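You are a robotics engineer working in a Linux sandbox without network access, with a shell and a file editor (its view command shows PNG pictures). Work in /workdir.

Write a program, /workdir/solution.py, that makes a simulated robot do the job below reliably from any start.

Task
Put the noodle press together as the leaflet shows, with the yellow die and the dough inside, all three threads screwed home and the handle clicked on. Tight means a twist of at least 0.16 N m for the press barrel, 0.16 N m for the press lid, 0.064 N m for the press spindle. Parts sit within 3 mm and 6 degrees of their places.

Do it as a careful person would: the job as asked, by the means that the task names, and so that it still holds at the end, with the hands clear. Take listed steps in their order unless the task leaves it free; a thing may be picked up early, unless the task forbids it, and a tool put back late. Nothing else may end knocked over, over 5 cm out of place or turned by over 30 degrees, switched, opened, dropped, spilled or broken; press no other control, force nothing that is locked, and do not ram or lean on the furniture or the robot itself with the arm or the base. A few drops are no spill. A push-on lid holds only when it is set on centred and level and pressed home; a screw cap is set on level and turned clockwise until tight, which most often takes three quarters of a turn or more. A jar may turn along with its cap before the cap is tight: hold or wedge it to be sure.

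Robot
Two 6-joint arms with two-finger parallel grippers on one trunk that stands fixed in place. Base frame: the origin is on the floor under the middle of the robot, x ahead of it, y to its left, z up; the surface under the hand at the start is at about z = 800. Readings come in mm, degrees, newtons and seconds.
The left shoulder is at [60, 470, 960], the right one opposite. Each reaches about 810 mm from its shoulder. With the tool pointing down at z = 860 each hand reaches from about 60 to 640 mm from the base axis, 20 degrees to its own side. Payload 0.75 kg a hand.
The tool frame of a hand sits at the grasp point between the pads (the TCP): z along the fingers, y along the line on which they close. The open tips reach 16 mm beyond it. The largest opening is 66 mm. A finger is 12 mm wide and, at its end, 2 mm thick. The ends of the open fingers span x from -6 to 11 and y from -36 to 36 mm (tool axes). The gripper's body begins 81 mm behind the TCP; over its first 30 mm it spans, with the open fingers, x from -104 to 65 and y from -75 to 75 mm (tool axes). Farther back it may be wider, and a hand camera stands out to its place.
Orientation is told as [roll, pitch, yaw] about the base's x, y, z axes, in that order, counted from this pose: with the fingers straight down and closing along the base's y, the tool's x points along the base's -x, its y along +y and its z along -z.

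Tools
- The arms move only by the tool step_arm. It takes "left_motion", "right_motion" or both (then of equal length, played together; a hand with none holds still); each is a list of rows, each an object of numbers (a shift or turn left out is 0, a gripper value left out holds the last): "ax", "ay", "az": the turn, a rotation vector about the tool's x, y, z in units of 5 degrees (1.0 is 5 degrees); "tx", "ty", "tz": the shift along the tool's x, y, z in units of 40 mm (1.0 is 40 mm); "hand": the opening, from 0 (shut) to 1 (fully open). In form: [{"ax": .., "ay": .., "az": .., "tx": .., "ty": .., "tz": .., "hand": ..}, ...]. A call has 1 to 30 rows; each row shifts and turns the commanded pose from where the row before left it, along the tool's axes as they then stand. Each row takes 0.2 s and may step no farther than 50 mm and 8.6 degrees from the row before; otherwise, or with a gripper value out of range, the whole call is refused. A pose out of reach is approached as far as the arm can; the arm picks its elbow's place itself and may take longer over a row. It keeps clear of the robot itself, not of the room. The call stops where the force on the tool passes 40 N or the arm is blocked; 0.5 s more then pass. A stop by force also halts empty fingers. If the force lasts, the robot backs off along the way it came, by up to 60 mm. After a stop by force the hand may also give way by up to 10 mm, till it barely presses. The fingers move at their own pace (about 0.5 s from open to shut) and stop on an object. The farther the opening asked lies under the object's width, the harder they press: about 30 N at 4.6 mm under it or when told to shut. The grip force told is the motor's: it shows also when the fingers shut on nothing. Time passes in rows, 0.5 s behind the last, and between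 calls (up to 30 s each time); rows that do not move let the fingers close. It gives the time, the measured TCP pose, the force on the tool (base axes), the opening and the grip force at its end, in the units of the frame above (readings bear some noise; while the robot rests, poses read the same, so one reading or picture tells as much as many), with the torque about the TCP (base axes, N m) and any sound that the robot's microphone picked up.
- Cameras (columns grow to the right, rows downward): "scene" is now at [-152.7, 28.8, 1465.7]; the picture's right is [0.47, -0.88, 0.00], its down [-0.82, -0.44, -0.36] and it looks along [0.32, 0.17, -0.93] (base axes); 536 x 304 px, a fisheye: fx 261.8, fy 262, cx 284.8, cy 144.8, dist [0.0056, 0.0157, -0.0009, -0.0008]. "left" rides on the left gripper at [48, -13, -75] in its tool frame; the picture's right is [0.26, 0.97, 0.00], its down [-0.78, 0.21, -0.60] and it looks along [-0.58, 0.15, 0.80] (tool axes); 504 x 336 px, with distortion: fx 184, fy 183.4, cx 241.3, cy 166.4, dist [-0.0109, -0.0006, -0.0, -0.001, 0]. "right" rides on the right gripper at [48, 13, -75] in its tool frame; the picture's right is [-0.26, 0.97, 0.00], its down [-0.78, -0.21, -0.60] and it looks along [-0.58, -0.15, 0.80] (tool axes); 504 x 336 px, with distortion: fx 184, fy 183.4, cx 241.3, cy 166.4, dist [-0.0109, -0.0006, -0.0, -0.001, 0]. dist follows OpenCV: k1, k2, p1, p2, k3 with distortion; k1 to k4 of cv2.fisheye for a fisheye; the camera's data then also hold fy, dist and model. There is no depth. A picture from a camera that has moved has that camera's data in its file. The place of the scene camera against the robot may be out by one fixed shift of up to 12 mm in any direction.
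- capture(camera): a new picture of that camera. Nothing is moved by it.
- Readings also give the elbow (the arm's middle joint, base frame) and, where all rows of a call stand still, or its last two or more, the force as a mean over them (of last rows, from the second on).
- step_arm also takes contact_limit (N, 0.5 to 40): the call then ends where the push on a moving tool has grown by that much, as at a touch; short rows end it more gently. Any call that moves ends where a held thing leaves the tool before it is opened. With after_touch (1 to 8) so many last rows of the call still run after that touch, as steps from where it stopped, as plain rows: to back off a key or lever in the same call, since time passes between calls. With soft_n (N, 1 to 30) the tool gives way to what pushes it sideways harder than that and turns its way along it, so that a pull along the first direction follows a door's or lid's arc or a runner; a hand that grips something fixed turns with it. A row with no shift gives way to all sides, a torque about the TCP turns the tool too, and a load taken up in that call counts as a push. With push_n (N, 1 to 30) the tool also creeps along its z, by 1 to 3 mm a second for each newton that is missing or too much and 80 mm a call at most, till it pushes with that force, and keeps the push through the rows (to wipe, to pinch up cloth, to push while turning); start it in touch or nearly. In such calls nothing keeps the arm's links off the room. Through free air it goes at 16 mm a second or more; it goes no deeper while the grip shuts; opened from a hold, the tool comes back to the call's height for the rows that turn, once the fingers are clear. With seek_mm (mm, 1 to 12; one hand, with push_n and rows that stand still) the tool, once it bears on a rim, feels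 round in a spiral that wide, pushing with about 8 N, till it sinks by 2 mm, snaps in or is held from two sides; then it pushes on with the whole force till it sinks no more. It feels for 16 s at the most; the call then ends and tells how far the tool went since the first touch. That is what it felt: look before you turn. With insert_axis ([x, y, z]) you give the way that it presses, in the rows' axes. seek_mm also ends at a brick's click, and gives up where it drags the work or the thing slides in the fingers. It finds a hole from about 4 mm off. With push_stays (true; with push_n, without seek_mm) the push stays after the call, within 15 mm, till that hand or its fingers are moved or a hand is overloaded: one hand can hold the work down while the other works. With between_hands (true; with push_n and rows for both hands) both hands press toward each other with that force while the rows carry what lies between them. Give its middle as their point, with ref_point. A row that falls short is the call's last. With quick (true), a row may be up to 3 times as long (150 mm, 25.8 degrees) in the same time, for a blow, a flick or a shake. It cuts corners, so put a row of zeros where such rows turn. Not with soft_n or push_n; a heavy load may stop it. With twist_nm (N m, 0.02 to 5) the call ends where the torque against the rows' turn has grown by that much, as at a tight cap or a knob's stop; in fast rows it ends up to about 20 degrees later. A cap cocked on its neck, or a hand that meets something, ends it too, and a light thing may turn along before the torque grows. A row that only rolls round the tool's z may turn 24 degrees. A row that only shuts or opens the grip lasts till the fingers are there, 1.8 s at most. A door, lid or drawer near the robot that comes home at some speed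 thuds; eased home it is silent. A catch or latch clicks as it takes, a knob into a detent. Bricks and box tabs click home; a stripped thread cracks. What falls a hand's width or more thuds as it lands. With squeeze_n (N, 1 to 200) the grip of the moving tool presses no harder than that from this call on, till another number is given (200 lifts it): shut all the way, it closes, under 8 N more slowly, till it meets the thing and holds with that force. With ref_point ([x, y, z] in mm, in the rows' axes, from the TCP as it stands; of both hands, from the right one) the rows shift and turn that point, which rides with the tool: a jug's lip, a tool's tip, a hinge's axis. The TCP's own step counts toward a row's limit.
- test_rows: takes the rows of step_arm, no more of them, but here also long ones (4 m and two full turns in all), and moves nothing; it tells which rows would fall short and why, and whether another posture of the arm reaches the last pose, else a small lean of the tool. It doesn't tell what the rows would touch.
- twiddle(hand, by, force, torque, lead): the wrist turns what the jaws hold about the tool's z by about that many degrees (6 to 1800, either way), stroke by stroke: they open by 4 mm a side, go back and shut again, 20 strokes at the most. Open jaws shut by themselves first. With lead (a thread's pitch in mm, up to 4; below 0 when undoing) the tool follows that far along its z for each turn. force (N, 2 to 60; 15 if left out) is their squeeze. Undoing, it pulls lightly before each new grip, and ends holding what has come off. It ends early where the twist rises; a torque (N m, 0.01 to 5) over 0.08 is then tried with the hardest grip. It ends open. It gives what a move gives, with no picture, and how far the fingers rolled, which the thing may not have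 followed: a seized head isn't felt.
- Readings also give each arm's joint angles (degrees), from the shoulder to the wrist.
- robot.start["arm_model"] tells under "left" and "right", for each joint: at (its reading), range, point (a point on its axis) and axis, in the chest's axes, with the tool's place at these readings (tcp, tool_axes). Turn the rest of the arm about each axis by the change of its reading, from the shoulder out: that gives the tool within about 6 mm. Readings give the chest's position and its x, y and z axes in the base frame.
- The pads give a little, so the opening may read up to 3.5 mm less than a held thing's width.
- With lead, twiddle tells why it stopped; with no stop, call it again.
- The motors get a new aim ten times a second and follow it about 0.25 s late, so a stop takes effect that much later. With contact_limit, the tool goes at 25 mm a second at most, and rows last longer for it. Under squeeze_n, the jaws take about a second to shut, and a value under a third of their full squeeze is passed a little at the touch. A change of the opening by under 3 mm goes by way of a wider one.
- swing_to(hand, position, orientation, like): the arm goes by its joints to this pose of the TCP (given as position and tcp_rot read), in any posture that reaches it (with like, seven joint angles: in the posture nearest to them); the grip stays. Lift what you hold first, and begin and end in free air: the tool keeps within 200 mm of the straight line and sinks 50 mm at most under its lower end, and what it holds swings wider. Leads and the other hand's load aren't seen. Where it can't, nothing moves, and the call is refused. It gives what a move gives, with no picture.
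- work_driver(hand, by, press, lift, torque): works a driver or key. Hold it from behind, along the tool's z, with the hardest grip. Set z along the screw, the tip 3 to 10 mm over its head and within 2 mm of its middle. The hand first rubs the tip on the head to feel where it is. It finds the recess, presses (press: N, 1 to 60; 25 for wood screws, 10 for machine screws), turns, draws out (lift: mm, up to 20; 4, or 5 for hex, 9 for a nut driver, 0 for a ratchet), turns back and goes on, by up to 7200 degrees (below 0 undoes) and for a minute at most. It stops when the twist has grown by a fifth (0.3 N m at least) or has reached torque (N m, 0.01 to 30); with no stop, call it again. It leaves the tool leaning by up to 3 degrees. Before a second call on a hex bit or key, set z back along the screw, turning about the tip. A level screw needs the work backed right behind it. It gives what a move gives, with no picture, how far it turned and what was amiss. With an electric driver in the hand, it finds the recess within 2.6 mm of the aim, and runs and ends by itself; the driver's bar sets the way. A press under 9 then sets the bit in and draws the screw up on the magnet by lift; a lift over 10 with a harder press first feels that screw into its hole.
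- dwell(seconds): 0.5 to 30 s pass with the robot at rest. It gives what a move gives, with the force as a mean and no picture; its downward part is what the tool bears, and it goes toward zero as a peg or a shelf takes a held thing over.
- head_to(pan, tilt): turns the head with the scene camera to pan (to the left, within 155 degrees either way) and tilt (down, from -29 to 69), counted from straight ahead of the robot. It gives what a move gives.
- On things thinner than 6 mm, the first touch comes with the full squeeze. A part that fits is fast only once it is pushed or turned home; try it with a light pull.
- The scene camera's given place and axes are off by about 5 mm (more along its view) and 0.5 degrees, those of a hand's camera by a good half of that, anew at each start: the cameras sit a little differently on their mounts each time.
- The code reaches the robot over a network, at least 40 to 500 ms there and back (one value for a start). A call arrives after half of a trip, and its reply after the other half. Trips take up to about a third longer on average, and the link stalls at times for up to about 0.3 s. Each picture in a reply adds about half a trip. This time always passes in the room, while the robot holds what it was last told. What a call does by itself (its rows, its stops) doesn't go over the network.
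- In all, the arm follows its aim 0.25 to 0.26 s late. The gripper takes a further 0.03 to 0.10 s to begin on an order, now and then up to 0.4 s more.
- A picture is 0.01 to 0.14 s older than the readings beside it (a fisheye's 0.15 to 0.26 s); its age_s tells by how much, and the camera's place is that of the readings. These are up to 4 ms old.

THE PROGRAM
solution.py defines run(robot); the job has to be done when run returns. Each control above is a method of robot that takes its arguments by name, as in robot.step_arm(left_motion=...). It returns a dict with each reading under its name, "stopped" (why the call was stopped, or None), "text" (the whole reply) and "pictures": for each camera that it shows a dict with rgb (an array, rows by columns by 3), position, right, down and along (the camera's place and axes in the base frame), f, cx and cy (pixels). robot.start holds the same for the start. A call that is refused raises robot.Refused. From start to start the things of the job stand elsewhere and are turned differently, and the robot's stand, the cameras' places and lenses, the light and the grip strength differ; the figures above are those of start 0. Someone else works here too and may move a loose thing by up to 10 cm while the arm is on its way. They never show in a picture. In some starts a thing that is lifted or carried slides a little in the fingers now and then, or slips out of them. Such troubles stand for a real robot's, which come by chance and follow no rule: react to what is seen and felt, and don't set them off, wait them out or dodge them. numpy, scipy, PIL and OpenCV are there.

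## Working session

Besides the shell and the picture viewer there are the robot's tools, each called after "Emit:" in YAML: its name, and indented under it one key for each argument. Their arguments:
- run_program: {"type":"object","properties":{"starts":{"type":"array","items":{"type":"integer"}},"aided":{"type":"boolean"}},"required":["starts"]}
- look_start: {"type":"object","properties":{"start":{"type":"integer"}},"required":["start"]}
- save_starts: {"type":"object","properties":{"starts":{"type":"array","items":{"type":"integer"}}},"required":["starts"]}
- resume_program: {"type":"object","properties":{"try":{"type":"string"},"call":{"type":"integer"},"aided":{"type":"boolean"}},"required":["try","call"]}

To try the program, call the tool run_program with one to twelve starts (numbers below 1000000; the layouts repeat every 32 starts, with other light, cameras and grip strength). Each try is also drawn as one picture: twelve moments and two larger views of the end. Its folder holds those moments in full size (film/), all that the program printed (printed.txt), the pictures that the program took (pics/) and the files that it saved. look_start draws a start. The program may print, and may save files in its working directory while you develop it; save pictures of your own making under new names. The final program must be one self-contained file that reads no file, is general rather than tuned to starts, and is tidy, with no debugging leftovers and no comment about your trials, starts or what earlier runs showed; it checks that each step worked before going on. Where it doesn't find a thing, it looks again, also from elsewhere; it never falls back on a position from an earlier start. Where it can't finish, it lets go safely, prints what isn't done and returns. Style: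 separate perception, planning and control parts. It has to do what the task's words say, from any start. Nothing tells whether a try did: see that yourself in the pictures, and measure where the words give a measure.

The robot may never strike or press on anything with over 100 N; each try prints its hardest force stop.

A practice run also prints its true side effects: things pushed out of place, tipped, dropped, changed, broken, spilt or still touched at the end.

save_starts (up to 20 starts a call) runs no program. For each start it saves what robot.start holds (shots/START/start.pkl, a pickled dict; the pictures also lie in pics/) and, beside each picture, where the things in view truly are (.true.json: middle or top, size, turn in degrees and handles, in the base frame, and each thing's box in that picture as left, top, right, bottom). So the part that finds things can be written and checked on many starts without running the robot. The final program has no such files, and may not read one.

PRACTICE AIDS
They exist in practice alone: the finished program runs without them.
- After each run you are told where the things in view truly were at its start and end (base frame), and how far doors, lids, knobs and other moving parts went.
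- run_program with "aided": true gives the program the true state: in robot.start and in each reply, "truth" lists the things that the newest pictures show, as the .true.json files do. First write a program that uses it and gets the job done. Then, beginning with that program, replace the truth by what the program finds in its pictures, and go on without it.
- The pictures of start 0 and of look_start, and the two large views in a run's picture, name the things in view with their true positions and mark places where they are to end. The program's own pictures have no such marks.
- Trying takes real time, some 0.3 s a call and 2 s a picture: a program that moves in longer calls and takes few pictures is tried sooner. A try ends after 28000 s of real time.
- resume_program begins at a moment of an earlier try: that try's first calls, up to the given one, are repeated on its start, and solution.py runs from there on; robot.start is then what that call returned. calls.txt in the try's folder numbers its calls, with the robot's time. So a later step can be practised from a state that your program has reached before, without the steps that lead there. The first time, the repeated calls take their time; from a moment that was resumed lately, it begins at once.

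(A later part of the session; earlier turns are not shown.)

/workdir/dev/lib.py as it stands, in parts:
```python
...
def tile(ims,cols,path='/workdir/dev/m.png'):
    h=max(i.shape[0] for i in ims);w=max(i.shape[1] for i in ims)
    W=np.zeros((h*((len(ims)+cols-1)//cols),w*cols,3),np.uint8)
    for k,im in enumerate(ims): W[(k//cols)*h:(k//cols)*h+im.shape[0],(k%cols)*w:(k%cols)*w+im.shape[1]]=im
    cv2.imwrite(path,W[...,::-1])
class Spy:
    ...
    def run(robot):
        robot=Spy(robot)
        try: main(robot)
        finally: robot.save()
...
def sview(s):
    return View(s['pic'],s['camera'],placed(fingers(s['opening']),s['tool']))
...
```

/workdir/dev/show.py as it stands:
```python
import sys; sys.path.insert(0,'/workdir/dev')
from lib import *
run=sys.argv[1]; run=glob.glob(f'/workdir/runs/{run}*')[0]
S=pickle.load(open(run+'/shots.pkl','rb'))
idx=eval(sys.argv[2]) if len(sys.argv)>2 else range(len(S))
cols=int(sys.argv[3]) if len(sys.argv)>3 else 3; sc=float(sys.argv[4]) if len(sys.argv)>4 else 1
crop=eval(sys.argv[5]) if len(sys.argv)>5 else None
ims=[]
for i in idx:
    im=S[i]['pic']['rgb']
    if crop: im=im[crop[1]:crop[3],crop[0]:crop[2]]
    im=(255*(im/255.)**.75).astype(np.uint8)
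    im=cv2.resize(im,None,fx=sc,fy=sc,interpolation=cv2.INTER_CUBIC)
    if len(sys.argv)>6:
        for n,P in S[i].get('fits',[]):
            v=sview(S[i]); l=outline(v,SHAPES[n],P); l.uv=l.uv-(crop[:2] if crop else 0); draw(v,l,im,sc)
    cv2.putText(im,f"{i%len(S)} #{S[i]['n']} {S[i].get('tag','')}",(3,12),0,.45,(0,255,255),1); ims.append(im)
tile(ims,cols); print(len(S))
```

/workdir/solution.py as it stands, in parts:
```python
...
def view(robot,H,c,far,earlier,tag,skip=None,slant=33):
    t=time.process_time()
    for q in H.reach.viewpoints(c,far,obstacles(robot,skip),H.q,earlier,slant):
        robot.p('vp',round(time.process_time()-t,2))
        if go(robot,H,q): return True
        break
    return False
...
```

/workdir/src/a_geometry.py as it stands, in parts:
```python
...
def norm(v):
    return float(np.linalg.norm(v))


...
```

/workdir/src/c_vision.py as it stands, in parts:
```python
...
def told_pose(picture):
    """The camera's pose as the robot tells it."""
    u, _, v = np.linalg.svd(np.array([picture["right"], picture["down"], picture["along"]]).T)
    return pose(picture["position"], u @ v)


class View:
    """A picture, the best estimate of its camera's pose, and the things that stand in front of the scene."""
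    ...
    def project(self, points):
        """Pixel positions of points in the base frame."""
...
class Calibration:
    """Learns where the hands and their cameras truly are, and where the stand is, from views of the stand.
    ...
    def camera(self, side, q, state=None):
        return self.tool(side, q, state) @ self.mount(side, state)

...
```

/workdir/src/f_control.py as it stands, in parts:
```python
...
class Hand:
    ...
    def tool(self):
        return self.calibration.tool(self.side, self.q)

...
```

View /workdir/dev/m.png

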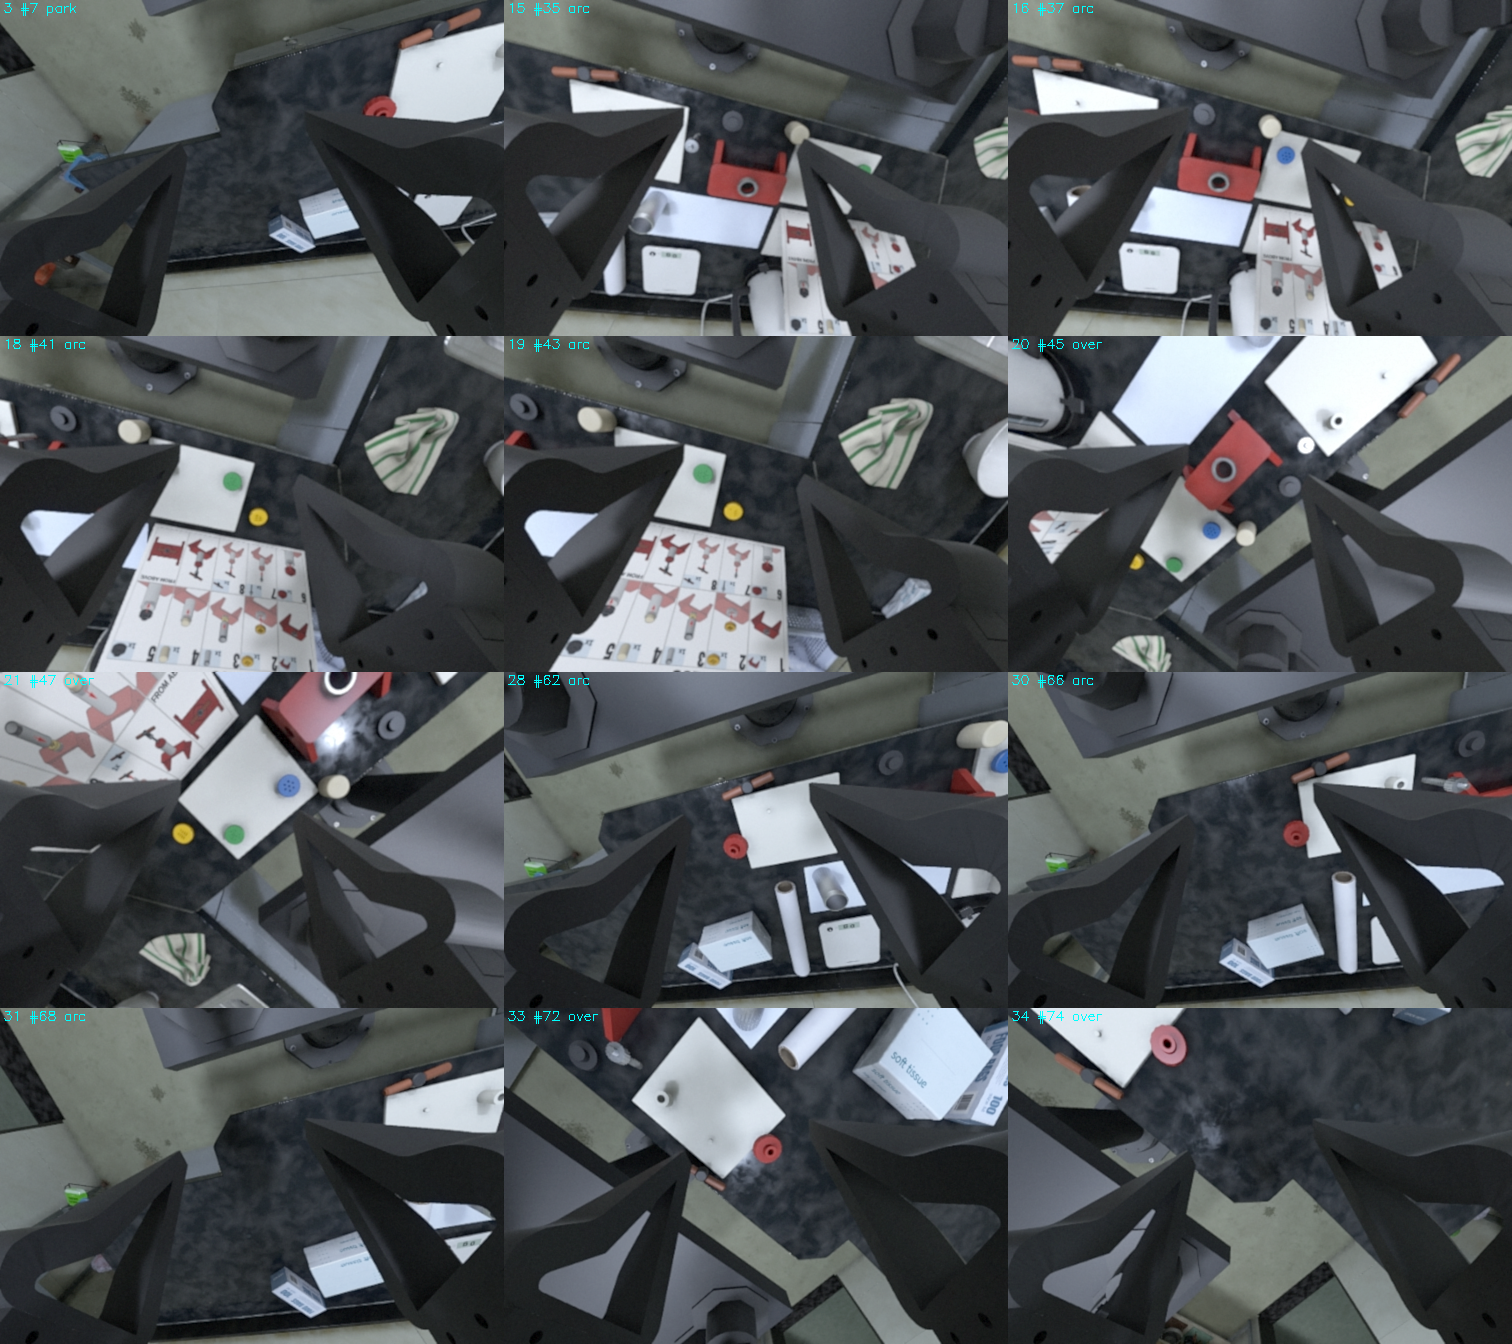

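Emit:
run_program:
  starts: [0,2,3,4,5,10,14,16,21,28,29,30]
  aided: true

```text
start 0: the program ran to its end; ended at 218 s after 107 calls; force stops 0; side effects: none; picture: runs/021_start0/film.png
truly, at the start (base frame, mm): noodle press stand middle [346.0, 167.0, 841.0], turned -85.0 degrees; yellow noodle die middle [230.0, 424.0, 818.0], turned -53.0 degrees; dough log middle [345.0, 279.0, 821.0], turned 4.0 degrees; press piston middle [508.0, 213.0, 812.0], turned 88.0 degrees; press barrel middle [520.0, -5.0, 826.0], turned 91.0 degrees; press lid middle [230.0, 20.0, 824.0], turned -58.0 degrees; press spindle middle [232.0, 177.0, 846.0], turned -171.0 degrees; press handle middle [256.0, -151.0, 826.0], turned 32.0 degrees; noodle press leaflet middle [533.0, 526.0, 933.0], turned -92.0 degrees; blue noodle die middle [269.0, 348.0, 818.0], turned -88.0 degrees; white draining board middle [311.0, 424.0, 805.0], turned -88.0 degrees; green noodle die middle [263.0, 497.0, 818.0], turned -88.0 degrees; carton flap middle [702.0, -490.0, 824.0], turned to 0.0 degrees (shut 0.0, open 170.0); full tissue pack middle [661.0, -296.0, 836.0]; kettle lid middle [751.0, 385.0, 1015.0], turned to -0.0 degrees (shut 0.0, open 82.0); kettle switch middle [653.0, 333.0, 838.0], turned to 0.0 degrees (shut 0.0, open 14.0)
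truly, at the end (base frame, mm): noodle press stand middle [346.0, 167.0, 841.0], turned -85.0 degrees; yellow noodle die middle [230.0, 424.0, 818.0], turned -53.0 degrees; dough log middle [345.0, 279.0, 821.0], turned 4.0 degrees; press piston middle [508.0, 213.0, 812.0], turned 88.0 degrees; press barrel middle [520.0, -5.0, 826.0], turned 91.0 degrees; press lid middle [230.0, 20.0, 824.0], turned -58.0 degrees; press spindle middle [232.0, 177.0, 846.0], turned -171.0 degrees; press handle middle [256.0, -151.0, 826.0], turned 32.0 degrees; green noodle die middle [263.0, 497.0, 818.0], turned -88.0 degrees; white draining board middle [311.0, 424.0, 805.0], turned -88.0 degrees; blue noodle die middle [269.0, 348.0, 818.0], turned -88.0 degrees; noodle press leaflet middle [533.0, 526.0, 933.0], turned -92.0 degrees
truly, parts that move: carton flap turns from 0 (shut) to 170 (open) degrees: 0 at the start, 0 to 0 on the way, 0 at the end; kettle lid turns from 0 (shut) to 82 (open) degrees: -0 at the start, -0 to -0 on the way, -0 at the end; kettle switch turns from 0 (shut) to 14 (open) degrees: 0 at the start, 0 to 0 on the way, 0 at the end; kitchen scale tare button slides from 0 (shut) to 2 (open) mm: -0 at the start, -0 to -0 on the way, -0 at the end

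start 2: the program ran to its end; ended at 197 s after 105 calls; force stops 0; side effects: none; picture: runs/021_start2/film.png
truly, at the start (base frame, mm): noodle press stand middle [385.0, 121.0, 841.0], turned -93.0 degrees; yellow noodle die middle [544.0, 110.0, 808.0], turned -94.0 degrees; dough log middle [285.0, 359.0, 835.0], turned -129.0 degrees; press piston middle [268.0, 128.0, 812.0], turned 99.0 degrees; press barrel middle [540.0, -8.0, 850.0], turned 170.0 degrees; press lid middle [426.0, -257.0, 822.0], turned -168.0 degrees; press spindle middle [257.0, -65.0, 846.0], turned 24.0 degrees; press handle middle [312.0, -224.0, 826.0], turned 72.0 degrees; white draining board middle [375.0, -125.0, 820.0], turned -90.0 degrees; blue noodle die middle [330.0, 290.0, 818.0], turned -90.0 degrees; white draining board middle [375.0, 365.0, 805.0], turned -90.0 degrees; green noodle die middle [330.0, 440.0, 818.0], turned -90.0 degrees; large folded baking paper sheet middle [582.0, 75.0, 800.0], its own corners [[503.0, -105.0, 800.0], [503.0, -105.0, 800.0], [502.0, 255.0, 800.0], [502.0, 255.0, 800.0]], 52% lying open
truly, at the end (base frame, mm): noodle press stand middle [385.0, 121.0, 841.0], turned -93.0 degrees; yellow noodle die middle [544.0, 110.0, 808.0], turned -94.0 degrees; dough log middle [285.0, 359.0, 835.0], turned -129.0 degrees; press piston middle [268.0, 128.0, 812.0], turned 99.0 degrees; press barrel middle [540.0, -8.0, 850.0], turned 170.0 degrees; press lid middle [426.0, -257.0, 822.0], turned -168.0 degrees; press spindle middle [257.0, -65.0, 846.0], turned 24.0 degrees; press handle middle [312.0, -224.0, 826.0], turned 72.0 degrees; green noodle die middle [330.0, 440.0, 818.0], turned -90.0 degrees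; white draining board middle [375.0, 365.0, 805.0], turned -90.0 degrees; blue noodle die middle [330.0, 290.0, 818.0], turned -90.0 degrees; noodle press leaflet middle [590.0, 485.0, 933.0], turned -90.0 degrees
truly, parts that move: kettle lid turns from 0 (shut) to 82 (open) degrees: -0 at the start, -0 to -0 on the way, -0 at the end; kettle switch turns from 0 (shut) to 14 (open) degrees: 0 at the start, 0 to 0 on the way, 0 at the end; kitchen scale tare button slides from 0 (shut) to 2 (open) mm: -0 at the start, -0 to -0 on the way, -0 at the end; top drawer slides from 0 (shut) to 595 (open) mm: 0 at the start, 0 to 0 on the way, 0 at the end

start 3: the program ran to its end; ended at 269 s after 108 calls; force stops 0; side effects: none; picture: runs/021_start3/film.png
truly, at the start (base frame, mm): noodle press stand middle [343.0, 161.0, 841.0], turned -99.0 degrees; yellow noodle die middle [233.0, 456.0, 818.0], turned 126.0 degrees; dough log middle [372.0, 347.0, 835.0], turned -60.0 degrees; press piston middle [216.0, 225.0, 812.0], turned -168.0 degrees; press barrel middle [406.0, -36.0, 860.0], turned -33.0 degrees; press lid middle [297.0, -210.0, 825.0], turned 40.0 degrees; press spindle middle [498.0, 187.0, 846.0], turned -5.0 degrees; press handle middle [215.0, 37.0, 816.0], turned 104.0 degrees; blue noodle die middle [266.0, 382.0, 818.0], turned -88.0 degrees; white draining board middle [308.0, 459.0, 805.0], turned -88.0 degrees; green noodle die middle [260.0, 532.0, 818.0], turned -88.0 degrees; noodle press leaflet middle [540.0, 535.0, 933.0], turned -90.0 degrees; carton flap middle [702.0, -490.0, 824.0], turned to 0.0 degrees (shut 0.0, open 170.0); full tissue pack middle [661.0, -296.0, 836.0]; large folded baking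 paper sheet middle [532.0, 125.0, 800.0], its own corners [[453.0, -55.0, 800.0], [453.0, -55.0, 800.0], [452.0, 305.0, 800.0], [452.0, 305.0, 800.0]], 52% lying open; kettle lid middle [751.0, 385.0, 1015.0], turned to -0.0 degrees (shut 0.0, open 82.0)
truly, at the end (base frame, mm): noodle press stand middle [343.0, 161.0, 841.0], turned -99.0 degrees; yellow noodle die middle [233.0, 456.0, 818.0], turned 126.0 degrees; dough log middle [372.0, 347.0, 835.0], turned -60.0 degrees; press piston middle [216.0, 225.0, 812.0], turned -168.0 degrees; press barrel middle [406.0, -36.0, 860.0], turned -33.0 degrees; press lid middle [297.0, -210.0, 825.0], turned 40.0 degrees; press spindle middle [498.0, 187.0, 846.0], turned -5.0 degrees; press handle middle [215.0, 37.0, 816.0], turned 104.0 degrees; green noodle die middle [260.0, 532.0, 818.0], turned -88.0 degrees; blue noodle die middle [266.0, 382.0, 818.0], turned -88.0 degrees; white draining board middle [308.0, 459.0, 805.0], turned -88.0 degrees; noodle press leaflet middle [540.0, 535.0, 933.0], turned -90.0 degrees
truly, parts that move: carton flap turns from 0 (shut) to 170 (open) degrees: 0 at the start, 0 to 0 on the way, 0 at the end; kettle lid turns from 0 (shut) to 82 (open) degrees: -0 at the start, -0 to -0 on the way, -0 at the end; kettle switch turns from 0 (shut) to 14 (open) degrees: 0 at the start, 0 to 0 on the way, 0 at the end; kitchen scale tare button slides from 0 (shut) to 2 (open) mm: -0 at the start, -0 to -0 on the way, -0 at the end

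start 4: the program ran to its end; ended at 226 s after 109 calls; force stops 0; side effects: none; picture: runs/021_start4/film.png
truly, at the start (base frame, mm): noodle press stand middle [435.0, 70.0, 841.0], turned -90.0 degrees; yellow noodle die middle [470.0, 435.0, 818.0], turned -12.0 degrees; dough log middle [421.0, 329.0, 835.0], turned 97.0 degrees; press piston middle [595.0, 97.0, 812.0], turned -45.0 degrees; press barrel middle [435.0, -44.0, 858.0], turned 0.0 degrees; press lid middle [444.0, -151.0, 825.0], turned 107.0 degrees; press spindle middle [326.0, 24.0, 846.0], turned -40.0 degrees; press handle middle [565.0, -329.0, 816.0], turned 88.0 degrees; white draining board middle [425.0, -175.0, 820.0], turned -90.0 degrees; blue noodle die middle [362.0, 266.0, 818.0], turned -97.0 degrees; white draining board middle [417.0, 334.0, 805.0], turned -97.0 degrees; green noodle die middle [382.0, 415.0, 818.0], turned -97.0 degrees; large folded baking paper sheet middle [632.0, 25.0, 800.0], its own corners [[553.0, -155.0, 800.0], [553.0, -155.0, 800.0], [552.0, 205.0, 800.0], [552.0, 205.0, 800.0]], 52% lying open; noodle press leaflet middle [640.0, 435.0, 933.0], turned -90.0 degrees
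truly, at the end (base frame, mm): noodle press stand middle [435.0, 70.0, 841.0], turned -90.0 degrees; yellow noodle die middle [470.0, 435.0, 818.0], turned -12.0 degrees; dough log middle [421.0, 329.0, 835.0], turned 97.0 degrees; press piston middle [595.0, 97.0, 812.0], turned -45.0 degrees; press barrel middle [435.0, -44.0, 858.0], turned 0.0 degrees; press lid middle [444.0, -151.0, 825.0], turned 107.0 degrees; press spindle middle [326.0, 24.0, 846.0], turned -40.0 degrees; press handle middle [565.0, -329.0, 816.0], turned 88.0 degrees; green noodle die middle [382.0, 415.0, 818.0], turned -97.0 degrees; white draining board middle [417.0, 334.0, 805.0], turned -97.0 degrees; blue noodle die middle [362.0, 266.0, 818.0], turned -97.0 degrees; dish cloth middle [199.0, 775.0, 811.0], its own corners [[146.0, 809.0, 801.0], [131.0, 741.0, 803.0], [226.0, 664.0, 803.0], [305.0, 872.0, 801.0]], 51% lying open; noodle press leaflet middle [640.0, 435.0, 933.0], turned -90.0 degrees
truly, parts that move: kitchen scale tare button slides from 0 (shut) to 2 (open) mm: -0 at the start, -0 to -0 on the way, -0 at the end; kettle lid turns from 0 (shut) to 82 (open) degrees: -0 at the start, -0 to -0 on the way, -0 at the end; kettle switch turns from 0 (shut) to 14 (open) degrees: 0 at the start, 0 to 0 on the way, 0 at the end; top drawer slides from 0 (shut) to 595 (open) mm: 0 at the start, 0 to 0 on the way, 0 at the end; carton flap turns from 0 (shut) to 170 (open) degrees: 0 at the start, 0 to 0 on the way, 0 at the end; second drawer slides from 0 (shut) to 595 (open) mm: 0 at the start, 0 to 0 on the way, 0 at the end

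start 5: the program ran to its end; ended at 236 s after 107 calls; force stops 0; side effects: none; picture: runs/021_start5/film.png
truly, at the start (base frame, mm): noodle press stand middle [463.0, 154.0, 841.0], turned 85.0 degrees; yellow noodle die middle [549.0, 509.0, 818.0], turned -79.0 degrees; dough log middle [437.0, 401.0, 835.0], turned 174.0 degrees; press piston middle [668.0, 221.0, 812.0], turned 166.0 degrees; press barrel middle [548.0, -11.0, 860.0], turned 118.0 degrees; press lid middle [550.0, -152.0, 825.0], turned 96.0 degrees; press spindle middle [463.0, -129.0, 856.0], turned -152.0 degrees; press handle middle [386.0, -80.0, 826.0], turned -64.0 degrees; blue noodle die middle [426.0, 327.0, 818.0], turned -91.0 degrees; white draining board middle [473.0, 401.0, 805.0], turned -91.0 degrees; green noodle die middle [430.0, 477.0, 818.0], turned -91.0 degrees
truly, at the end (base frame, mm): noodle press stand middle [491.0, 164.0, 841.0], turned 85.0 degrees; yellow noodle die middle [549.0, 509.0, 818.0], turned -79.0 degrees; dough log middle [437.0, 401.0, 835.0], turned 174.0 degrees; press piston middle [668.0, 221.0, 812.0], turned 166.0 degrees; press barrel middle [548.0, -11.0, 860.0], turned 118.0 degrees; press lid middle [550.0, -152.0, 825.0], turned 96.0 degrees; press spindle middle [463.0, -129.0, 856.0], turned -152.0 degrees; press handle middle [386.0, -80.0, 826.0], turned -64.0 degrees; green noodle die middle [430.0, 477.0, 818.0], turned -91.0 degrees; blue noodle die middle [426.0, 327.0, 818.0], turned -91.0 degrees; white draining board middle [473.0, 401.0, 805.0], turned -91.0 degrees
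truly, parts that move: kettle switch turns from 0 (shut) to 14 (open) degrees: 0 at the start, 0 to 0 on the way, 0 at the end; kettle lid turns from 0 (shut) to 82 (open) degrees: -0 at the start, -0 to -0 on the way, -0 at the end; kitchen scale tare button slides from 0 (shut) to 2 (open) mm: -0 at the start, -0 to -0 on the way, -0 at the end; top drawer slides from 0 (shut) to 595 (open) mm: 0 at the start, 0 to 0 on the way, 0 at the end; second drawer slides from 0 (shut) to 595 (open) mm: 0 at the start, 0 to 0 on the way, 0 at the end

start 10: the program ran to its end; ended at 238 s after 107 calls; force stops 0; side effects: none; picture: runs/021_start10/film.png
truly, at the start (base frame, mm): noodle press stand middle [354.0, 114.0, 841.0], turned 6.0 degrees; yellow noodle die middle [376.0, 432.0, 818.0], turned -60.0 degrees; dough log middle [348.0, 547.0, 820.0], turned -7.0 degrees; press piston middle [218.0, 104.0, 812.0], turned 166.0 degrees; press barrel middle [371.0, -284.0, 850.0], turned 115.0 degrees; press lid middle [439.0, -31.0, 821.0], turned -101.0 degrees; press spindle middle [366.0, -89.0, 856.0], turned -155.0 degrees; press handle middle [251.0, -210.0, 826.0], turned 137.0 degrees; white draining board middle [318.0, -121.0, 820.0], turned -91.0 degrees; blue noodle die middle [267.0, 304.0, 818.0], turned -91.0 degrees; white draining board middle [313.0, 378.0, 805.0], turned -91.0 degrees; green noodle die middle [269.0, 454.0, 818.0], turned -91.0 degrees; large folded baking paper sheet middle [532.0, 75.0, 800.0], its own corners [[453.0, -105.0, 800.0], [453.0, -105.0, 800.0], [452.0, 255.0, 800.0], [452.0, 255.0, 800.0]], 52% lying open; noodle press leaflet middle [540.0, 485.0, 933.0], turned -90.0 degrees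; kettle switch middle [653.0, 282.0, 838.0], turned to 0.0 degrees (shut 0.0, open 14.0); kettle lid middle [751.0, 334.0, 1015.0], turned to -0.0 degrees (shut 0.0, open 82.0)
truly, at the end (base frame, mm): noodle press stand middle [354.0, 114.0, 841.0], turned 6.0 degrees; yellow noodle die middle [376.0, 432.0, 818.0], turned -60.0 degrees; dough log middle [348.0, 547.0, 820.0], turned -7.0 degrees; press piston middle [218.0, 104.0, 812.0], turned 166.0 degrees; press barrel middle [371.0, -284.0, 850.0], turned 115.0 degrees; press lid middle [439.0, -31.0, 821.0], turned -101.0 degrees; press spindle middle [366.0, -89.0, 856.0], turned -155.0 degrees; press handle middle [251.0, -210.0, 826.0], turned 137.0 degrees; green noodle die middle [269.0, 454.0, 818.0], turned -91.0 degrees; white draining board middle [313.0, 378.0, 805.0], turned -91.0 degrees; blue noodle die middle [267.0, 304.0, 818.0], turned -91.0 degrees; noodle press leaflet middle [540.0, 485.0, 933.0], turned -90.0 degrees
truly, parts that move: kettle switch turns from 0 (shut) to 14 (open) degrees: 0 at the start, 0 to 0 on the way, 0 at the end; kettle lid turns from 0 (shut) to 82 (open) degrees: -0 at the start, -0 to -0 on the way, -0 at the end; kitchen scale tare button slides from 0 (shut) to 2 (open) mm: -0 at the start, -0 to -0 on the way, -0 at the end; carton flap turns from 0 (shut) to 170 (open) degrees: 0 at the start, 0 to 0 on the way, 0 at the end

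start 14: the program ran to its end; ended at 229 s after 108 calls; force stops 0; side effects: none; picture: runs/021_start14/film.png
truly, at the start (base frame, mm): noodle press stand middle [486.0, 59.0, 841.0], turned -96.0 degrees; yellow noodle die middle [364.0, 283.0, 810.0], turned 178.0 degrees; dough log middle [518.0, 487.0, 825.0], turned -19.0 degrees; press piston middle [624.0, 157.0, 812.0], turned -129.0 degrees; press barrel middle [515.0, -351.0, 850.0], turned 129.0 degrees; press lid middle [396.0, -133.0, 824.0], turned 111.0 degrees; press spindle middle [496.0, -129.0, 856.0], turned 47.0 degrees; press handle middle [389.0, -336.0, 816.0], turned 71.0 degrees; blue noodle die middle [430.0, 240.0, 818.0], turned -90.0 degrees; white draining board middle [497.0, -170.0, 820.0], turned -91.0 degrees; white draining board middle [475.0, 315.0, 805.0], turned -90.0 degrees; green noodle die middle [430.0, 390.0, 818.0], turned -90.0 degrees
truly, at the end (base frame, mm): noodle press stand middle [486.0, 59.0, 841.0], turned -96.0 degrees; yellow noodle die middle [364.0, 283.0, 810.0], turned 178.0 degrees; dough log middle [518.0, 487.0, 825.0], turned -19.0 degrees; press piston middle [624.0, 157.0, 812.0], turned -129.0 degrees; press barrel middle [515.0, -351.0, 850.0], turned 129.0 degrees; press lid middle [396.0, -133.0, 824.0], turned 111.0 degrees; press spindle middle [496.0, -129.0, 856.0], turned 47.0 degrees; press handle middle [389.0, -336.0, 816.0], turned 71.0 degrees; green noodle die middle [430.0, 390.0, 818.0], turned -90.0 degrees; white draining board middle [475.0, 315.0, 805.0], turned -90.0 degrees; blue noodle die middle [430.0, 240.0, 818.0], turned -90.0 degrees; dish cloth middle [249.0, 775.0, 811.0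], its own corners [[196.0, 809.0, 801.0], [181.0, 741.0, 803.0], [276.0, 664.0, 803.0], [355.0, 872.0, 801.0]], 51% lying open
truly, parts that move: kettle lid turns from 0 (shut) to 82 (open) degrees: -0 at the start, -0 to -0 on the way, -0 at the end; kettle switch turns from 0 (shut) to 14 (open) degrees: 0 at the start, 0 to 0 on the way, 0 at the end; top drawer slides from 0 (shut) to 595 (open) mm: 0 at the start, 0 to 0 on the way, 0 at the end; kitchen scale tare button slides from 0 (shut) to 2 (open) mm: -0 at the start, -0 to -0 on the way, -0 at the end

start 16: the program ran to its end; ended at 205 s after 107 calls; force stops 0; side effects: none; picture: runs/021_start16/film.png
truly, at the start (base frame, mm): noodle press stand middle [361.0, 156.0, 841.0], turned -82.0 degrees; yellow noodle die middle [218.0, 306.0, 813.0], turned -88.0 degrees; dough log middle [384.0, 273.0, 829.0], turned 171.0 degrees; press piston middle [338.0, 412.0, 822.0], turned -79.0 degrees; press barrel middle [360.0, -160.0, 860.0], turned 131.0 degrees; press lid middle [270.0, -135.0, 825.0], turned -28.0 degrees; press spindle middle [232.0, 123.0, 846.0], turned -146.0 degrees; press handle middle [466.0, -212.0, 816.0], turned 80.0 degrees; white draining board middle [321.0, -84.0, 820.0], turned -90.0 degrees; blue noodle die middle [280.0, 340.0, 818.0], turned -90.0 degrees; white draining board middle [325.0, 415.0, 805.0], turned -90.0 degrees; green noodle die middle [280.0, 490.0, 818.0], turned -90.0 degrees; noodle press leaflet middle [540.0, 535.0, 933.0], turned -90.0 degrees; kettle switch middle [654.0, 332.0, 838.0], turned to 0.0 degrees (shut 0.0, open 14.0); kettle lid middle [751.0, 384.0, 1015.0], turned to -0.0 degrees (shut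 0.0, open 82.0); large folded baking paper sheet middle [532.0, 125.0, 800.0], its own corners [[453.0, -55.0, 800.0], [453.0, -55.0, 800.0], [452.0, 305.0, 800.0], [452.0, 305.0, 800.0]], 52% lying open
truly, at the end (base frame, mm): noodle press stand middle [361.0, 156.0, 841.0], turned -82.0 degrees; yellow noodle die middle [218.0, 306.0, 813.0], turned -88.0 degrees; dough log middle [384.0, 273.0, 829.0], turned 171.0 degrees; press piston middle [338.0, 412.0, 822.0], turned -79.0 degrees; press barrel middle [360.0, -160.0, 860.0], turned 131.0 degrees; press lid middle [270.0, -135.0, 825.0], turned -28.0 degrees; press spindle middle [232.0, 123.0, 846.0], turned -146.0 degrees; press handle middle [466.0, -212.0, 816.0], turned 80.0 degrees; green noodle die middle [280.0, 490.0, 818.0], turned -90.0 degrees; white draining board middle [325.0, 415.0, 805.0], turned -90.0 degrees; blue noodle die middle [280.0, 340.0, 818.0], turned -90.0 degrees; noodle press leaflet middle [540.0, 535.0, 933.0], turned -90.0 degrees
truly, parts that move: kettle switch turns from 0 (shut) to 14 (open) degrees: 0 at the start, 0 to 0 on the way, 0 at the end; kettle lid turns from 0 (shut) to 82 (open) degrees: -0 at the start, -0 to -0 on the way, -0 at the end; carton flap turns from 0 (shut) to 170 (open) degrees: 0 at the start, 0 to 0 on the way, 0 at the end; kitchen scale tare button slides from 0 (shut) to 2 (open) mm: -0 at the start, -0 to -0 on the way, -0 at the end

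start 21: the program ran to its end; ended at 210 s after 106 calls; force stops 0; side effects: none; picture: runs/021_start21/film.png
truly, at the start (base frame, mm): noodle press stand middle [312.0, 109.0, 841.0], turned -83.0 degrees; yellow noodle die middle [387.0, 409.0, 818.0], turned -68.0 degrees; dough log middle [382.0, 547.0, 820.0], turned -176.0 degrees; press piston middle [214.0, 267.0, 817.0], turned -129.0 degrees; press barrel middle [490.0, 84.0, 850.0], turned -169.0 degrees; press lid middle [382.0, -61.0, 825.0], turned 108.0 degrees; press spindle middle [216.0, -193.0, 846.0], turned 143.0 degrees; press handle middle [360.0, -292.0, 816.0], turned 152.0 degrees; white draining board middle [335.0, -123.0, 820.0], turned -91.0 degrees; blue noodle die middle [281.0, 302.0, 818.0], turned -86.0 degrees; white draining board middle [322.0, 380.0, 805.0], turned -86.0 degrees; large folded baking paper sheet middle [532.0, 75.0, 800.0], its own corners [[453.0, -105.0, 800.0], [453.0, -105.0, 800.0], [452.0, 255.0, 800.0], [452.0, 255.0, 800.0]], 52% lying open; green noodle die middle [272.0, 452.0, 818.0], turned -86.0 degrees; noodle press leaflet middle [540.0, 485.0, 933.0], turned -90.0 degrees
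truly, at the end (base frame, mm): noodle press stand middle [312.0, 109.0, 841.0], turned -83.0 degrees; yellow noodle die middle [387.0, 409.0, 818.0], turned -68.0 degrees; dough log middle [382.0, 547.0, 820.0], turned -176.0 degrees; press piston middle [214.0, 267.0, 817.0], turned -129.0 degrees; press barrel middle [490.0, 84.0, 850.0], turned -169.0 degrees; press lid middle [382.0, -61.0, 825.0], turned 108.0 degrees; press spindle middle [216.0, -193.0, 846.0], turned 143.0 degrees; press handle middle [360.0, -292.0, 816.0], turned 152.0 degrees; green noodle die middle [272.0, 452.0, 818.0], turned -86.0 degrees; white draining board middle [322.0, 380.0, 805.0], turned -86.0 degrees; blue noodle die middle [281.0, 302.0, 818.0], turned -86.0 degrees; noodle press leaflet middle [540.0, 485.0, 933.0], turned -90.0 degrees
truly, parts that move: kettle switch turns from 0 (shut) to 14 (open) degrees: 0 at the start, 0 to 0 on the way, 0 at the end; kettle lid turns from 0 (shut) to 82 (open) degrees: -0 at the start, -0 to -0 on the way, -0 at the end; carton flap turns from 0 (shut) to 170 (open) degrees: 0 at the start, 0 to 0 on the way, 0 at the end; kitchen scale tare button slides from 0 (shut) to 2 (open) mm: -0 at the start, -0 to -0 on the way, -0 at the end

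start 28: the program ran to its end; ended at 240 s after 106 calls; force stops 0; side effects: none; picture: runs/021_start28/film.png
truly, at the start (base frame, mm): noodle press stand middle [382.0, 68.0, 841.0], turned 0.0 degrees; yellow noodle die middle [376.0, 197.0, 814.0], turned 68.0 degrees; dough log middle [380.0, 296.0, 835.0], turned 165.0 degrees; press piston middle [252.0, 293.0, 817.0], turned 46.0 degrees; press barrel middle [326.0, -151.0, 860.0], turned 90.0 degrees; press lid middle [445.0, -283.0, 821.0], turned 17.0 degrees; press spindle middle [278.0, -327.0, 846.0], turned -37.0 degrees; press handle middle [440.0, -172.0, 826.0], turned 20.0 degrees; blue noodle die middle [317.0, 253.0, 818.0], turned -96.0 degrees; white draining board middle [370.0, 323.0, 805.0], turned -96.0 degrees; white draining board middle [353.0, -155.0, 820.0], turned -90.0 degrees; green noodle die middle [334.0, 402.0, 818.0], turned -96.0 degrees; large folded baking paper sheet middle [582.0, 25.0, 800.0], its own corners [[503.0, -155.0, 800.0], [503.0, -155.0, 800.0], [502.0, 205.0, 800.0], [502.0, 205.0, 800.0]], 52% lying open; noodle press leaflet middle [590.0, 435.0, 933.0], turned -90.0 degrees; kettle switch middle [703.0, 232.0, 838.0], turned to 0.0 degrees (shut 0.0, open 14.0)
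truly, at the end (base frame, mm): noodle press stand middle [382.0, 68.0, 841.0], turned 0.0 degrees; yellow noodle die middle [376.0, 197.0, 814.0], turned 68.0 degrees; dough log middle [380.0, 296.0, 835.0], turned 165.0 degrees; press piston middle [252.0, 293.0, 817.0], turned 46.0 degrees; press barrel middle [326.0, -151.0, 860.0], turned 90.0 degrees; press lid middle [445.0, -283.0, 821.0], turned 17.0 degrees; press spindle middle [278.0, -327.0, 846.0], turned -37.0 degrees; press handle middle [440.0, -172.0, 826.0], turned 20.0 degrees; green noodle die middle [334.0, 402.0, 818.0], turned -96.0 degrees; white draining board middle [370.0, 323.0, 805.0], turned -96.0 degrees; blue noodle die middle [317.0, 253.0, 818.0], turned -96.0 degrees; noodle press leaflet middle [590.0, 435.0, 933.0], turned -90.0 degrees
truly, parts that move: kettle switch turns from 0 (shut) to 14 (open) degrees: 0 at the start, 0 to 0 on the way, 0 at the end; kitchen scale tare button slides from 0 (shut) to 2 (open) mm: -0 at the start, -0 to -0 on the way, -0 at the end; kettle lid turns from 0 (shut) to 82 (open) degrees: -0 at the start, -0 to -0 on the way, -0 at the end; top drawer slides from 0 (shut) to 595 (open) mm: 0 at the start, 0 to 0 on the way, 0 at the end

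start 29: the program ran to its end; ended at 247 s after 107 calls; force stops 0; side effects: none; picture: runs/021_start29/film.png
truly, at the start (base frame, mm): noodle press stand middle [434.0, 107.0, 841.0], turned -90.0 degrees; yellow noodle die middle [488.0, 235.0, 814.0], turned -109.0 degrees; dough log middle [343.0, 370.0, 835.0], turned -170.0 degrees; press piston middle [491.0, 438.0, 822.0], turned 79.0 degrees; press barrel middle [539.0, -311.0, 826.0], turned -165.0 degrees; press lid middle [409.0, -250.0, 823.0], turned -99.0 degrees; press spindle middle [318.0, 172.0, 846.0], turned 124.0 degrees; press handle middle [354.0, -112.0, 826.0], turned 68.0 degrees; white draining board middle [436.0, -125.0, 820.0], turned -94.0 degrees; blue noodle die middle [383.0, 287.0, 818.0], turned -92.0 degrees; white draining board middle [429.0, 361.0, 805.0], turned -92.0 degrees; green noodle die middle [386.0, 437.0, 818.0], turned -92.0 degrees
truly, at the end (base frame, mm): noodle press stand middle [434.0, 107.0, 841.0], turned -90.0 degrees; yellow noodle die middle [488.0, 235.0, 814.0], turned -109.0 degrees; dough log middle [343.0, 370.0, 835.0], turned -170.0 degrees; press piston middle [491.0, 438.0, 822.0], turned 79.0 degrees; press barrel middle [539.0, -311.0, 826.0], turned -165.0 degrees; press lid middle [409.0, -250.0, 823.0], turned -99.0 degrees; press spindle middle [318.0, 172.0, 846.0], turned 124.0 degrees; press handle middle [354.0, -112.0, 826.0], turned 68.0 degrees; green noodle die middle [386.0, 437.0, 818.0], turned -92.0 degrees; blue noodle die middle [383.0, 287.0, 818.0], turned -92.0 degrees; white draining board middle [429.0, 361.0, 805.0], turned -92.0 degrees; noodle press leaflet middle [640.0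, 485.0, 933.0], turned -90.0 degrees
truly, parts that move: kitchen scale tare button slides from 0 (shut) to 2 (open) mm: -0 at the start, -0 to -0 on the way, -0 at the end; kettle lid turns from 0 (shut) to 82 (open) degrees: -0 at the start, -0 to -0 on the way, -0 at the end; kettle switch turns from 0 (shut) to 14 (open) degrees: 0 at the start, 0 to 0 on the way, 0 at the end; top drawer slides from 0 (shut) to 595 (open) mm: 0 at the start, 0 to 0 on the way, 0 at the end; carton flap turns from 0 (shut) to 170 (open) degrees: 0 at the start, 0 to 0 on the way, 0 at the end

start 30: the program ran to its end; ended at 213 s after 106 calls; force stops 0; side effects: none; picture: runs/021_start30/film.png
truly, at the start (base frame, mm): noodle press stand middle [468.0, 54.0, 841.0], turned 16.0 degrees; yellow noodle die middle [366.0, 186.0, 808.0], turned 177.0 degrees; dough log middle [532.0, 234.0, 835.0], turned 7.0 degrees; press piston middle [501.0, 415.0, 822.0], turned -159.0 degrees; press barrel middle [386.0, -187.0, 860.0], turned 161.0 degrees; press lid middle [655.0, -303.0, 815.0], turned 104.0 degrees; press spindle middle [457.0, -166.0, 856.0], turned 92.0 degrees; press handle middle [528.0, -307.0, 816.0], turned -74.0 degrees; blue noodle die middle [430.0, 272.0, 818.0], turned -91.0 degrees; white draining board middle [475.0, -175.0, 820.0], turned -90.0 degrees; white draining board middle [476.0, 347.0, 805.0], turned -91.0 degrees; green noodle die middle [432.0, 422.0, 818.0], turned -91.0 degrees; large folded baking paper sheet middle [682.0, 25.0, 800.0], its own corners [[603.0, -155.0, 800.0], [603.0, -155.0, 800.0], [602.0, 205.0, 800.0], [602.0, 205.0, 800.0]], 52% lying open
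truly, at the end (base frame, mm): noodle press stand middle [468.0, 54.0, 841.0], turned 16.0 degrees; yellow noodle die middle [366.0, 186.0, 808.0], turned 177.0 degrees; dough log middle [532.0, 234.0, 835.0], turned 7.0 degrees; press piston middle [501.0, 415.0, 822.0], turned -159.0 degrees; press barrel middle [386.0, -187.0, 860.0], turned 161.0 degrees; press lid middle [655.0, -303.0, 815.0], turned 104.0 degrees; press spindle middle [457.0, -166.0, 856.0], turned 92.0 degrees; press handle middle [528.0, -307.0, 816.0], turned -74.0 degrees; green noodle die middle [432.0, 422.0, 818.0], turned -91.0 degrees; blue noodle die middle [430.0, 272.0, 818.0], turned -91.0 degrees; white draining board middle [476.0, 347.0, 805.0], turned -91.0 degrees; dish cloth middle [249.0, 775.0, 811.0], its own corners [[196.0, 809.0, 801.0], [181.0, 741.0, 803.0], [276.0, 664.0, 803.0], [355.0, 872.0, 801.0]], 51% lying open
truly, parts that move: kettle switch turns from 0 (shut) to 14 (open) degrees: 0 at the start, 0 to 0 on the way, 0 at the end; kitchen scale tare button slides from 0 (shut) to 2 (open) mm: -0 at the start, -0 to -0 on the way, -0 at the end; kettle lid turns from 0 (shut) to 82 (open) degrees: -0 at the start, -0 to -0 on the way, -0 at the end; top drawer slides from 0 (shut) to 595 (open) mm: 0 at the start, 0 to 0 on the way, 0 at the end; carton flap turns from 0 (shut) to 170 (open) degrees: 0 at the start, 0 to 0 on the way, 0 at the end; second drawer slides from 0 (shut) to 595 (open) mm: 0 at the start, 0 to 0 on the way, 0 at the end
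```

```bash
cd /workdir; grep -c '^stand' runs/021_*/log.txt | tr '\n' ' '; grep 'NO \|swing\|Refus\|stand.*False' runs/021_*/log.txt | cut -c1-170 | head -20; du -sh runs; df -h . | tail -1
```

```text
runs/021_start0/log.txt:13 runs/021_start10/log.txt:13 runs/021_start14/log.txt:13 runs/021_start16/log.txt:13 runs/021_start2/log.txt:13 runs/021_start21/log.txt:13 runs/021_start28/log.txt:13 runs/021_start29/log.txt:13 runs/021_start3/log.txt:13 runs/021_start30/log.txt:13 runs/021_start4/log.txt:13 runs/021_start5/log.txt:13 runs/021_start4/log.txt:stand 0.77 0.97 False pre [20.84 15.46 -9.86 -3.22 -1.78 -2.58] post [20.84 15.46 -9.86 -3.22 -1.78 -2.58]
runs/021_start4/log.txt:stand 0.63 0.92 False pre [ 2.74 11.25 19.92 -2.53  2.65  1.3 ] post [ 2.74 11.25 19.92 -2.53  2.65  1.3 ]
runs/021_start4/log.txt:stand 0.69 0.86 False pre [ 13.6   33.95 -10.81  -2.58  -0.71  -2.34] post [ 13.6   33.95 -10.81  -2.58  -0.71  -2.34]
runs/021_start4/log.txt:stand 0.59 0.92 False pre [22.68  7.59 -1.35 -5.14 -1.68 -3.42] post [22.68  7.59 -1.35 -5.14 -1.68 -3.42]
runs/021_start4/log.txt:stand 0.78 0.96 False pre [13.98 11.47 -4.54 -3.21 -1.15 -1.11] post [13.98 11.47 -4.54 -3.21 -1.15 -1.11]
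runs/021_start5/log.txt:stand 0.75 0.93 False pre [ 12.42 -27.23  -0.18  -0.37   0.87   0.21] post [ 12.42 -27.23  -0.18  -0.37   0.87   0.21]
979M	runs
/dev/vda        252G  2.5G   79G   3% /
```

```bash
cd /workdir
grep '^stand\|^mount' runs/021_start4/log.txt | cut -c1-120; grep -h '^stand' runs/02[01]*/log.txt | awk '{print $2}' | sort -n | head -12 | tr '\n' ' '; python3 dev/show.py 021_start4 '[22,23,24]' 3 1
```

```text
mount [0.59 0.92 1.34 0.01 0.04 0.  ]
mount [ 0.73 -1.29 -2.51  0.11 -0.05  0.16]
stand 0.8 1.0 True pre [-14.36   0.57 -18.43   0.49   1.53  -3.  ] post [-0.05 -0.02 -0.08  0.12 -0.13 -0.02]
stand 0.83 0.94 True pre [0.93 3.8  4.28 1.16 1.8  1.09] post [ 0.24 -0.   -0.19  0.56  0.58  0.38]
stand 0.81 0.77 True pre [ 0.53 -0.38 -1.01 -1.19  0.29 -0.64] post [-0.16  0.08 -0.29 -0.33 -0.26 -0.14]
stand 0.74 0.82 True pre [ 1.6  -0.74 -1.46 -0.41  0.12 -0.36] post [ 0.83  0.03 -0.75 -0.06 -0.11 -0.1 ]
stand 0.82 0.78 True pre [ 0.62  0.4   1.49 -0.03 -0.41 -0.14] post [ 0.01  0.03  0.35 -0.08 -0.22 -0.15]
stand 0.74 0.91 True pre [ 1.12  0.79 -0.13 -0.65 -0.08 -0.1 ] post [ 0.7   0.36 -0.26 -0.44 -0.09 -0.04]
stand 0.8 0.96 True pre [-0.53 -0.03  0.93  0.04 -0.06  0.09] post [-0.33 -0.03  0.52  0.01 -0.05  0.05]
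stand 0.62 1.0 True pre [ -8.2   -2.46 -11.22  -3.18   2.04  -7.21] post [-0.08 -0.04 -0.14  0.19  0.06 -0.1 ]
stand 0.77 0.97 False pre [20.84 15.46 -9.86 -3.22 -1.78 -2.58] post [20.84 15.46 -9.86 -3.22 -1.78 -2.58]
stand 0.63 0.92 False pre [ 2.74 11.25 19.92 -2.53  2.65  1.3 ] post [ 2.74 11.25 19.92 -2.53  2.65  1.3 ]
stand 0.69 0.86 False pre [ 13.6   33.95 -10.81  -2.58  -0.71  -2.34] post [ 13.6   33.95 -10.81  -2.58  -0.71  -2.34]
stand 0.59 0.92 False pre [22.68  7.59 -1.35 -5.14 -1.68 -3.42] post [22.68  7.59 -1.35 -5.14 -1.68 -3.42]
stand 0.78 0.96 False pre [13.98 11.47 -4.54 -3.21 -1.15 -1.11] post [13.98 11.47 -4.54 -3.21 -1.15 -1.11]
0.59 0.62 0.63 0.63 0.69 0.7 0.7 0.7 0.71 0.71 0.71 0.71 49
```

View /workdir/dev/m.png

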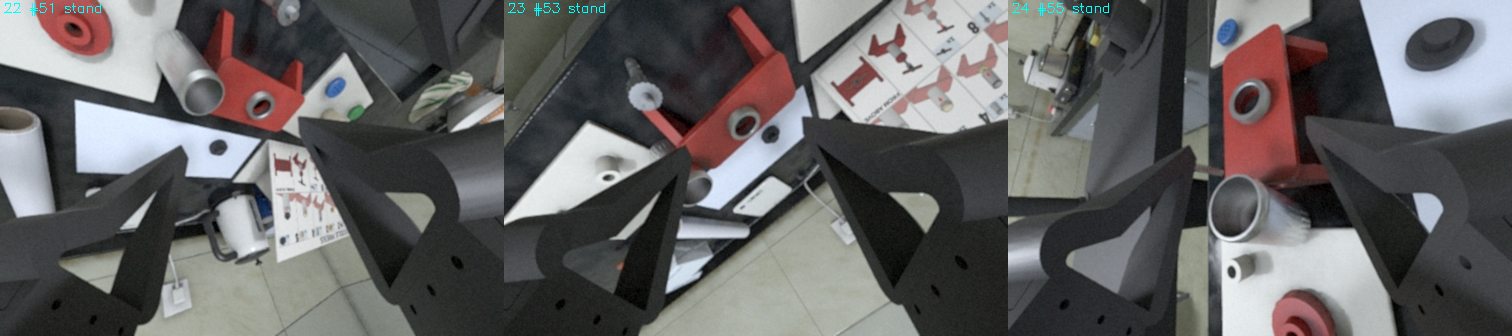

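```bash
cd /workdir; cat > dev/data.py <<'E'
from lib import *
def load(run):
    S=pickle.load(open(run+'/shots.pkl','rb')); C=pickle.load(open(run+'/cal.pkl','rb'))
    arms={h:Arm(h,C['start']) for h in('left','right')}; cal=Calibration(arms,C['mounts']); cal.state=C['state']; cal.covariance=C['cov']
    for s in S:
        s.setdefault('tag','')
        if 'q' in s:
            s['tool']=cal.tool(s['cam'],s['q']); s['camera']=cal.camera(s['cam'],s['q']); s['view']=sview(s)
        elif s['cam']=='scene': s['view']=View(s['pic'],told_pose(s['pic']))
    return dict(shots=S,cal=cal,truth=C['truth'],start=int(run.split('start')[-1]))
RUNS=sorted(glob.glob('/workdir/runs/02[01]_*'),key=lambda r:int(r.split('start')[-1]))
def crop(view,c,half,size=256,g=.7):
    uv=view.project(c); r=half*view.focal[0]/norm(c-view.eye); k=size/2/r
    M=np.array([[k,0,size/2-k*uv[0]],[0,k,size/2-k*uv[1]]])
    return cv2.warpAffine((255*(view.rgb/255.)**g).astype(np.uint8),M,(size,size),flags=cv2.INTER_CUBIC),M
def mark(im,M,uv,col=(0,255,0)):
    for u,v in uv@M[:,:2].T+M[:,2]: cv2.circle(im,(int(u*16),int(v*16)),10,col,-1,cv2.LINE_AA,4)
E
cd dev; python3 - <<'E'
from data import *
D=[load(r) for r in RUNS]
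ims=[]
for n,half,ss in(('barrel',70,(0,9,29,1,4,16,14,26)),('spindle',60,(22,26,5,1,9,16,14,29)),('handle',70,(9,0,1,3,4,5,16,21)),('dough',45,(0,16,10,1,2,3,14,22)),('lid',45,(0,1,2,3,4,14,26,30))):
    for s in ss:
        d=[d for d in D if d['start']==s][0]; v=[x for x in d['shots'] if x['tag']=='near '+n][-1]['view']
        im=crop(v,np.array(d['truth'][n]['centre']),half,200)[0]; cv2.putText(im,str(s),(3,12),0,.45,(0,255,255),1); ims.append(im)
tile(ims,8)
E
```

```text
(no output)
```

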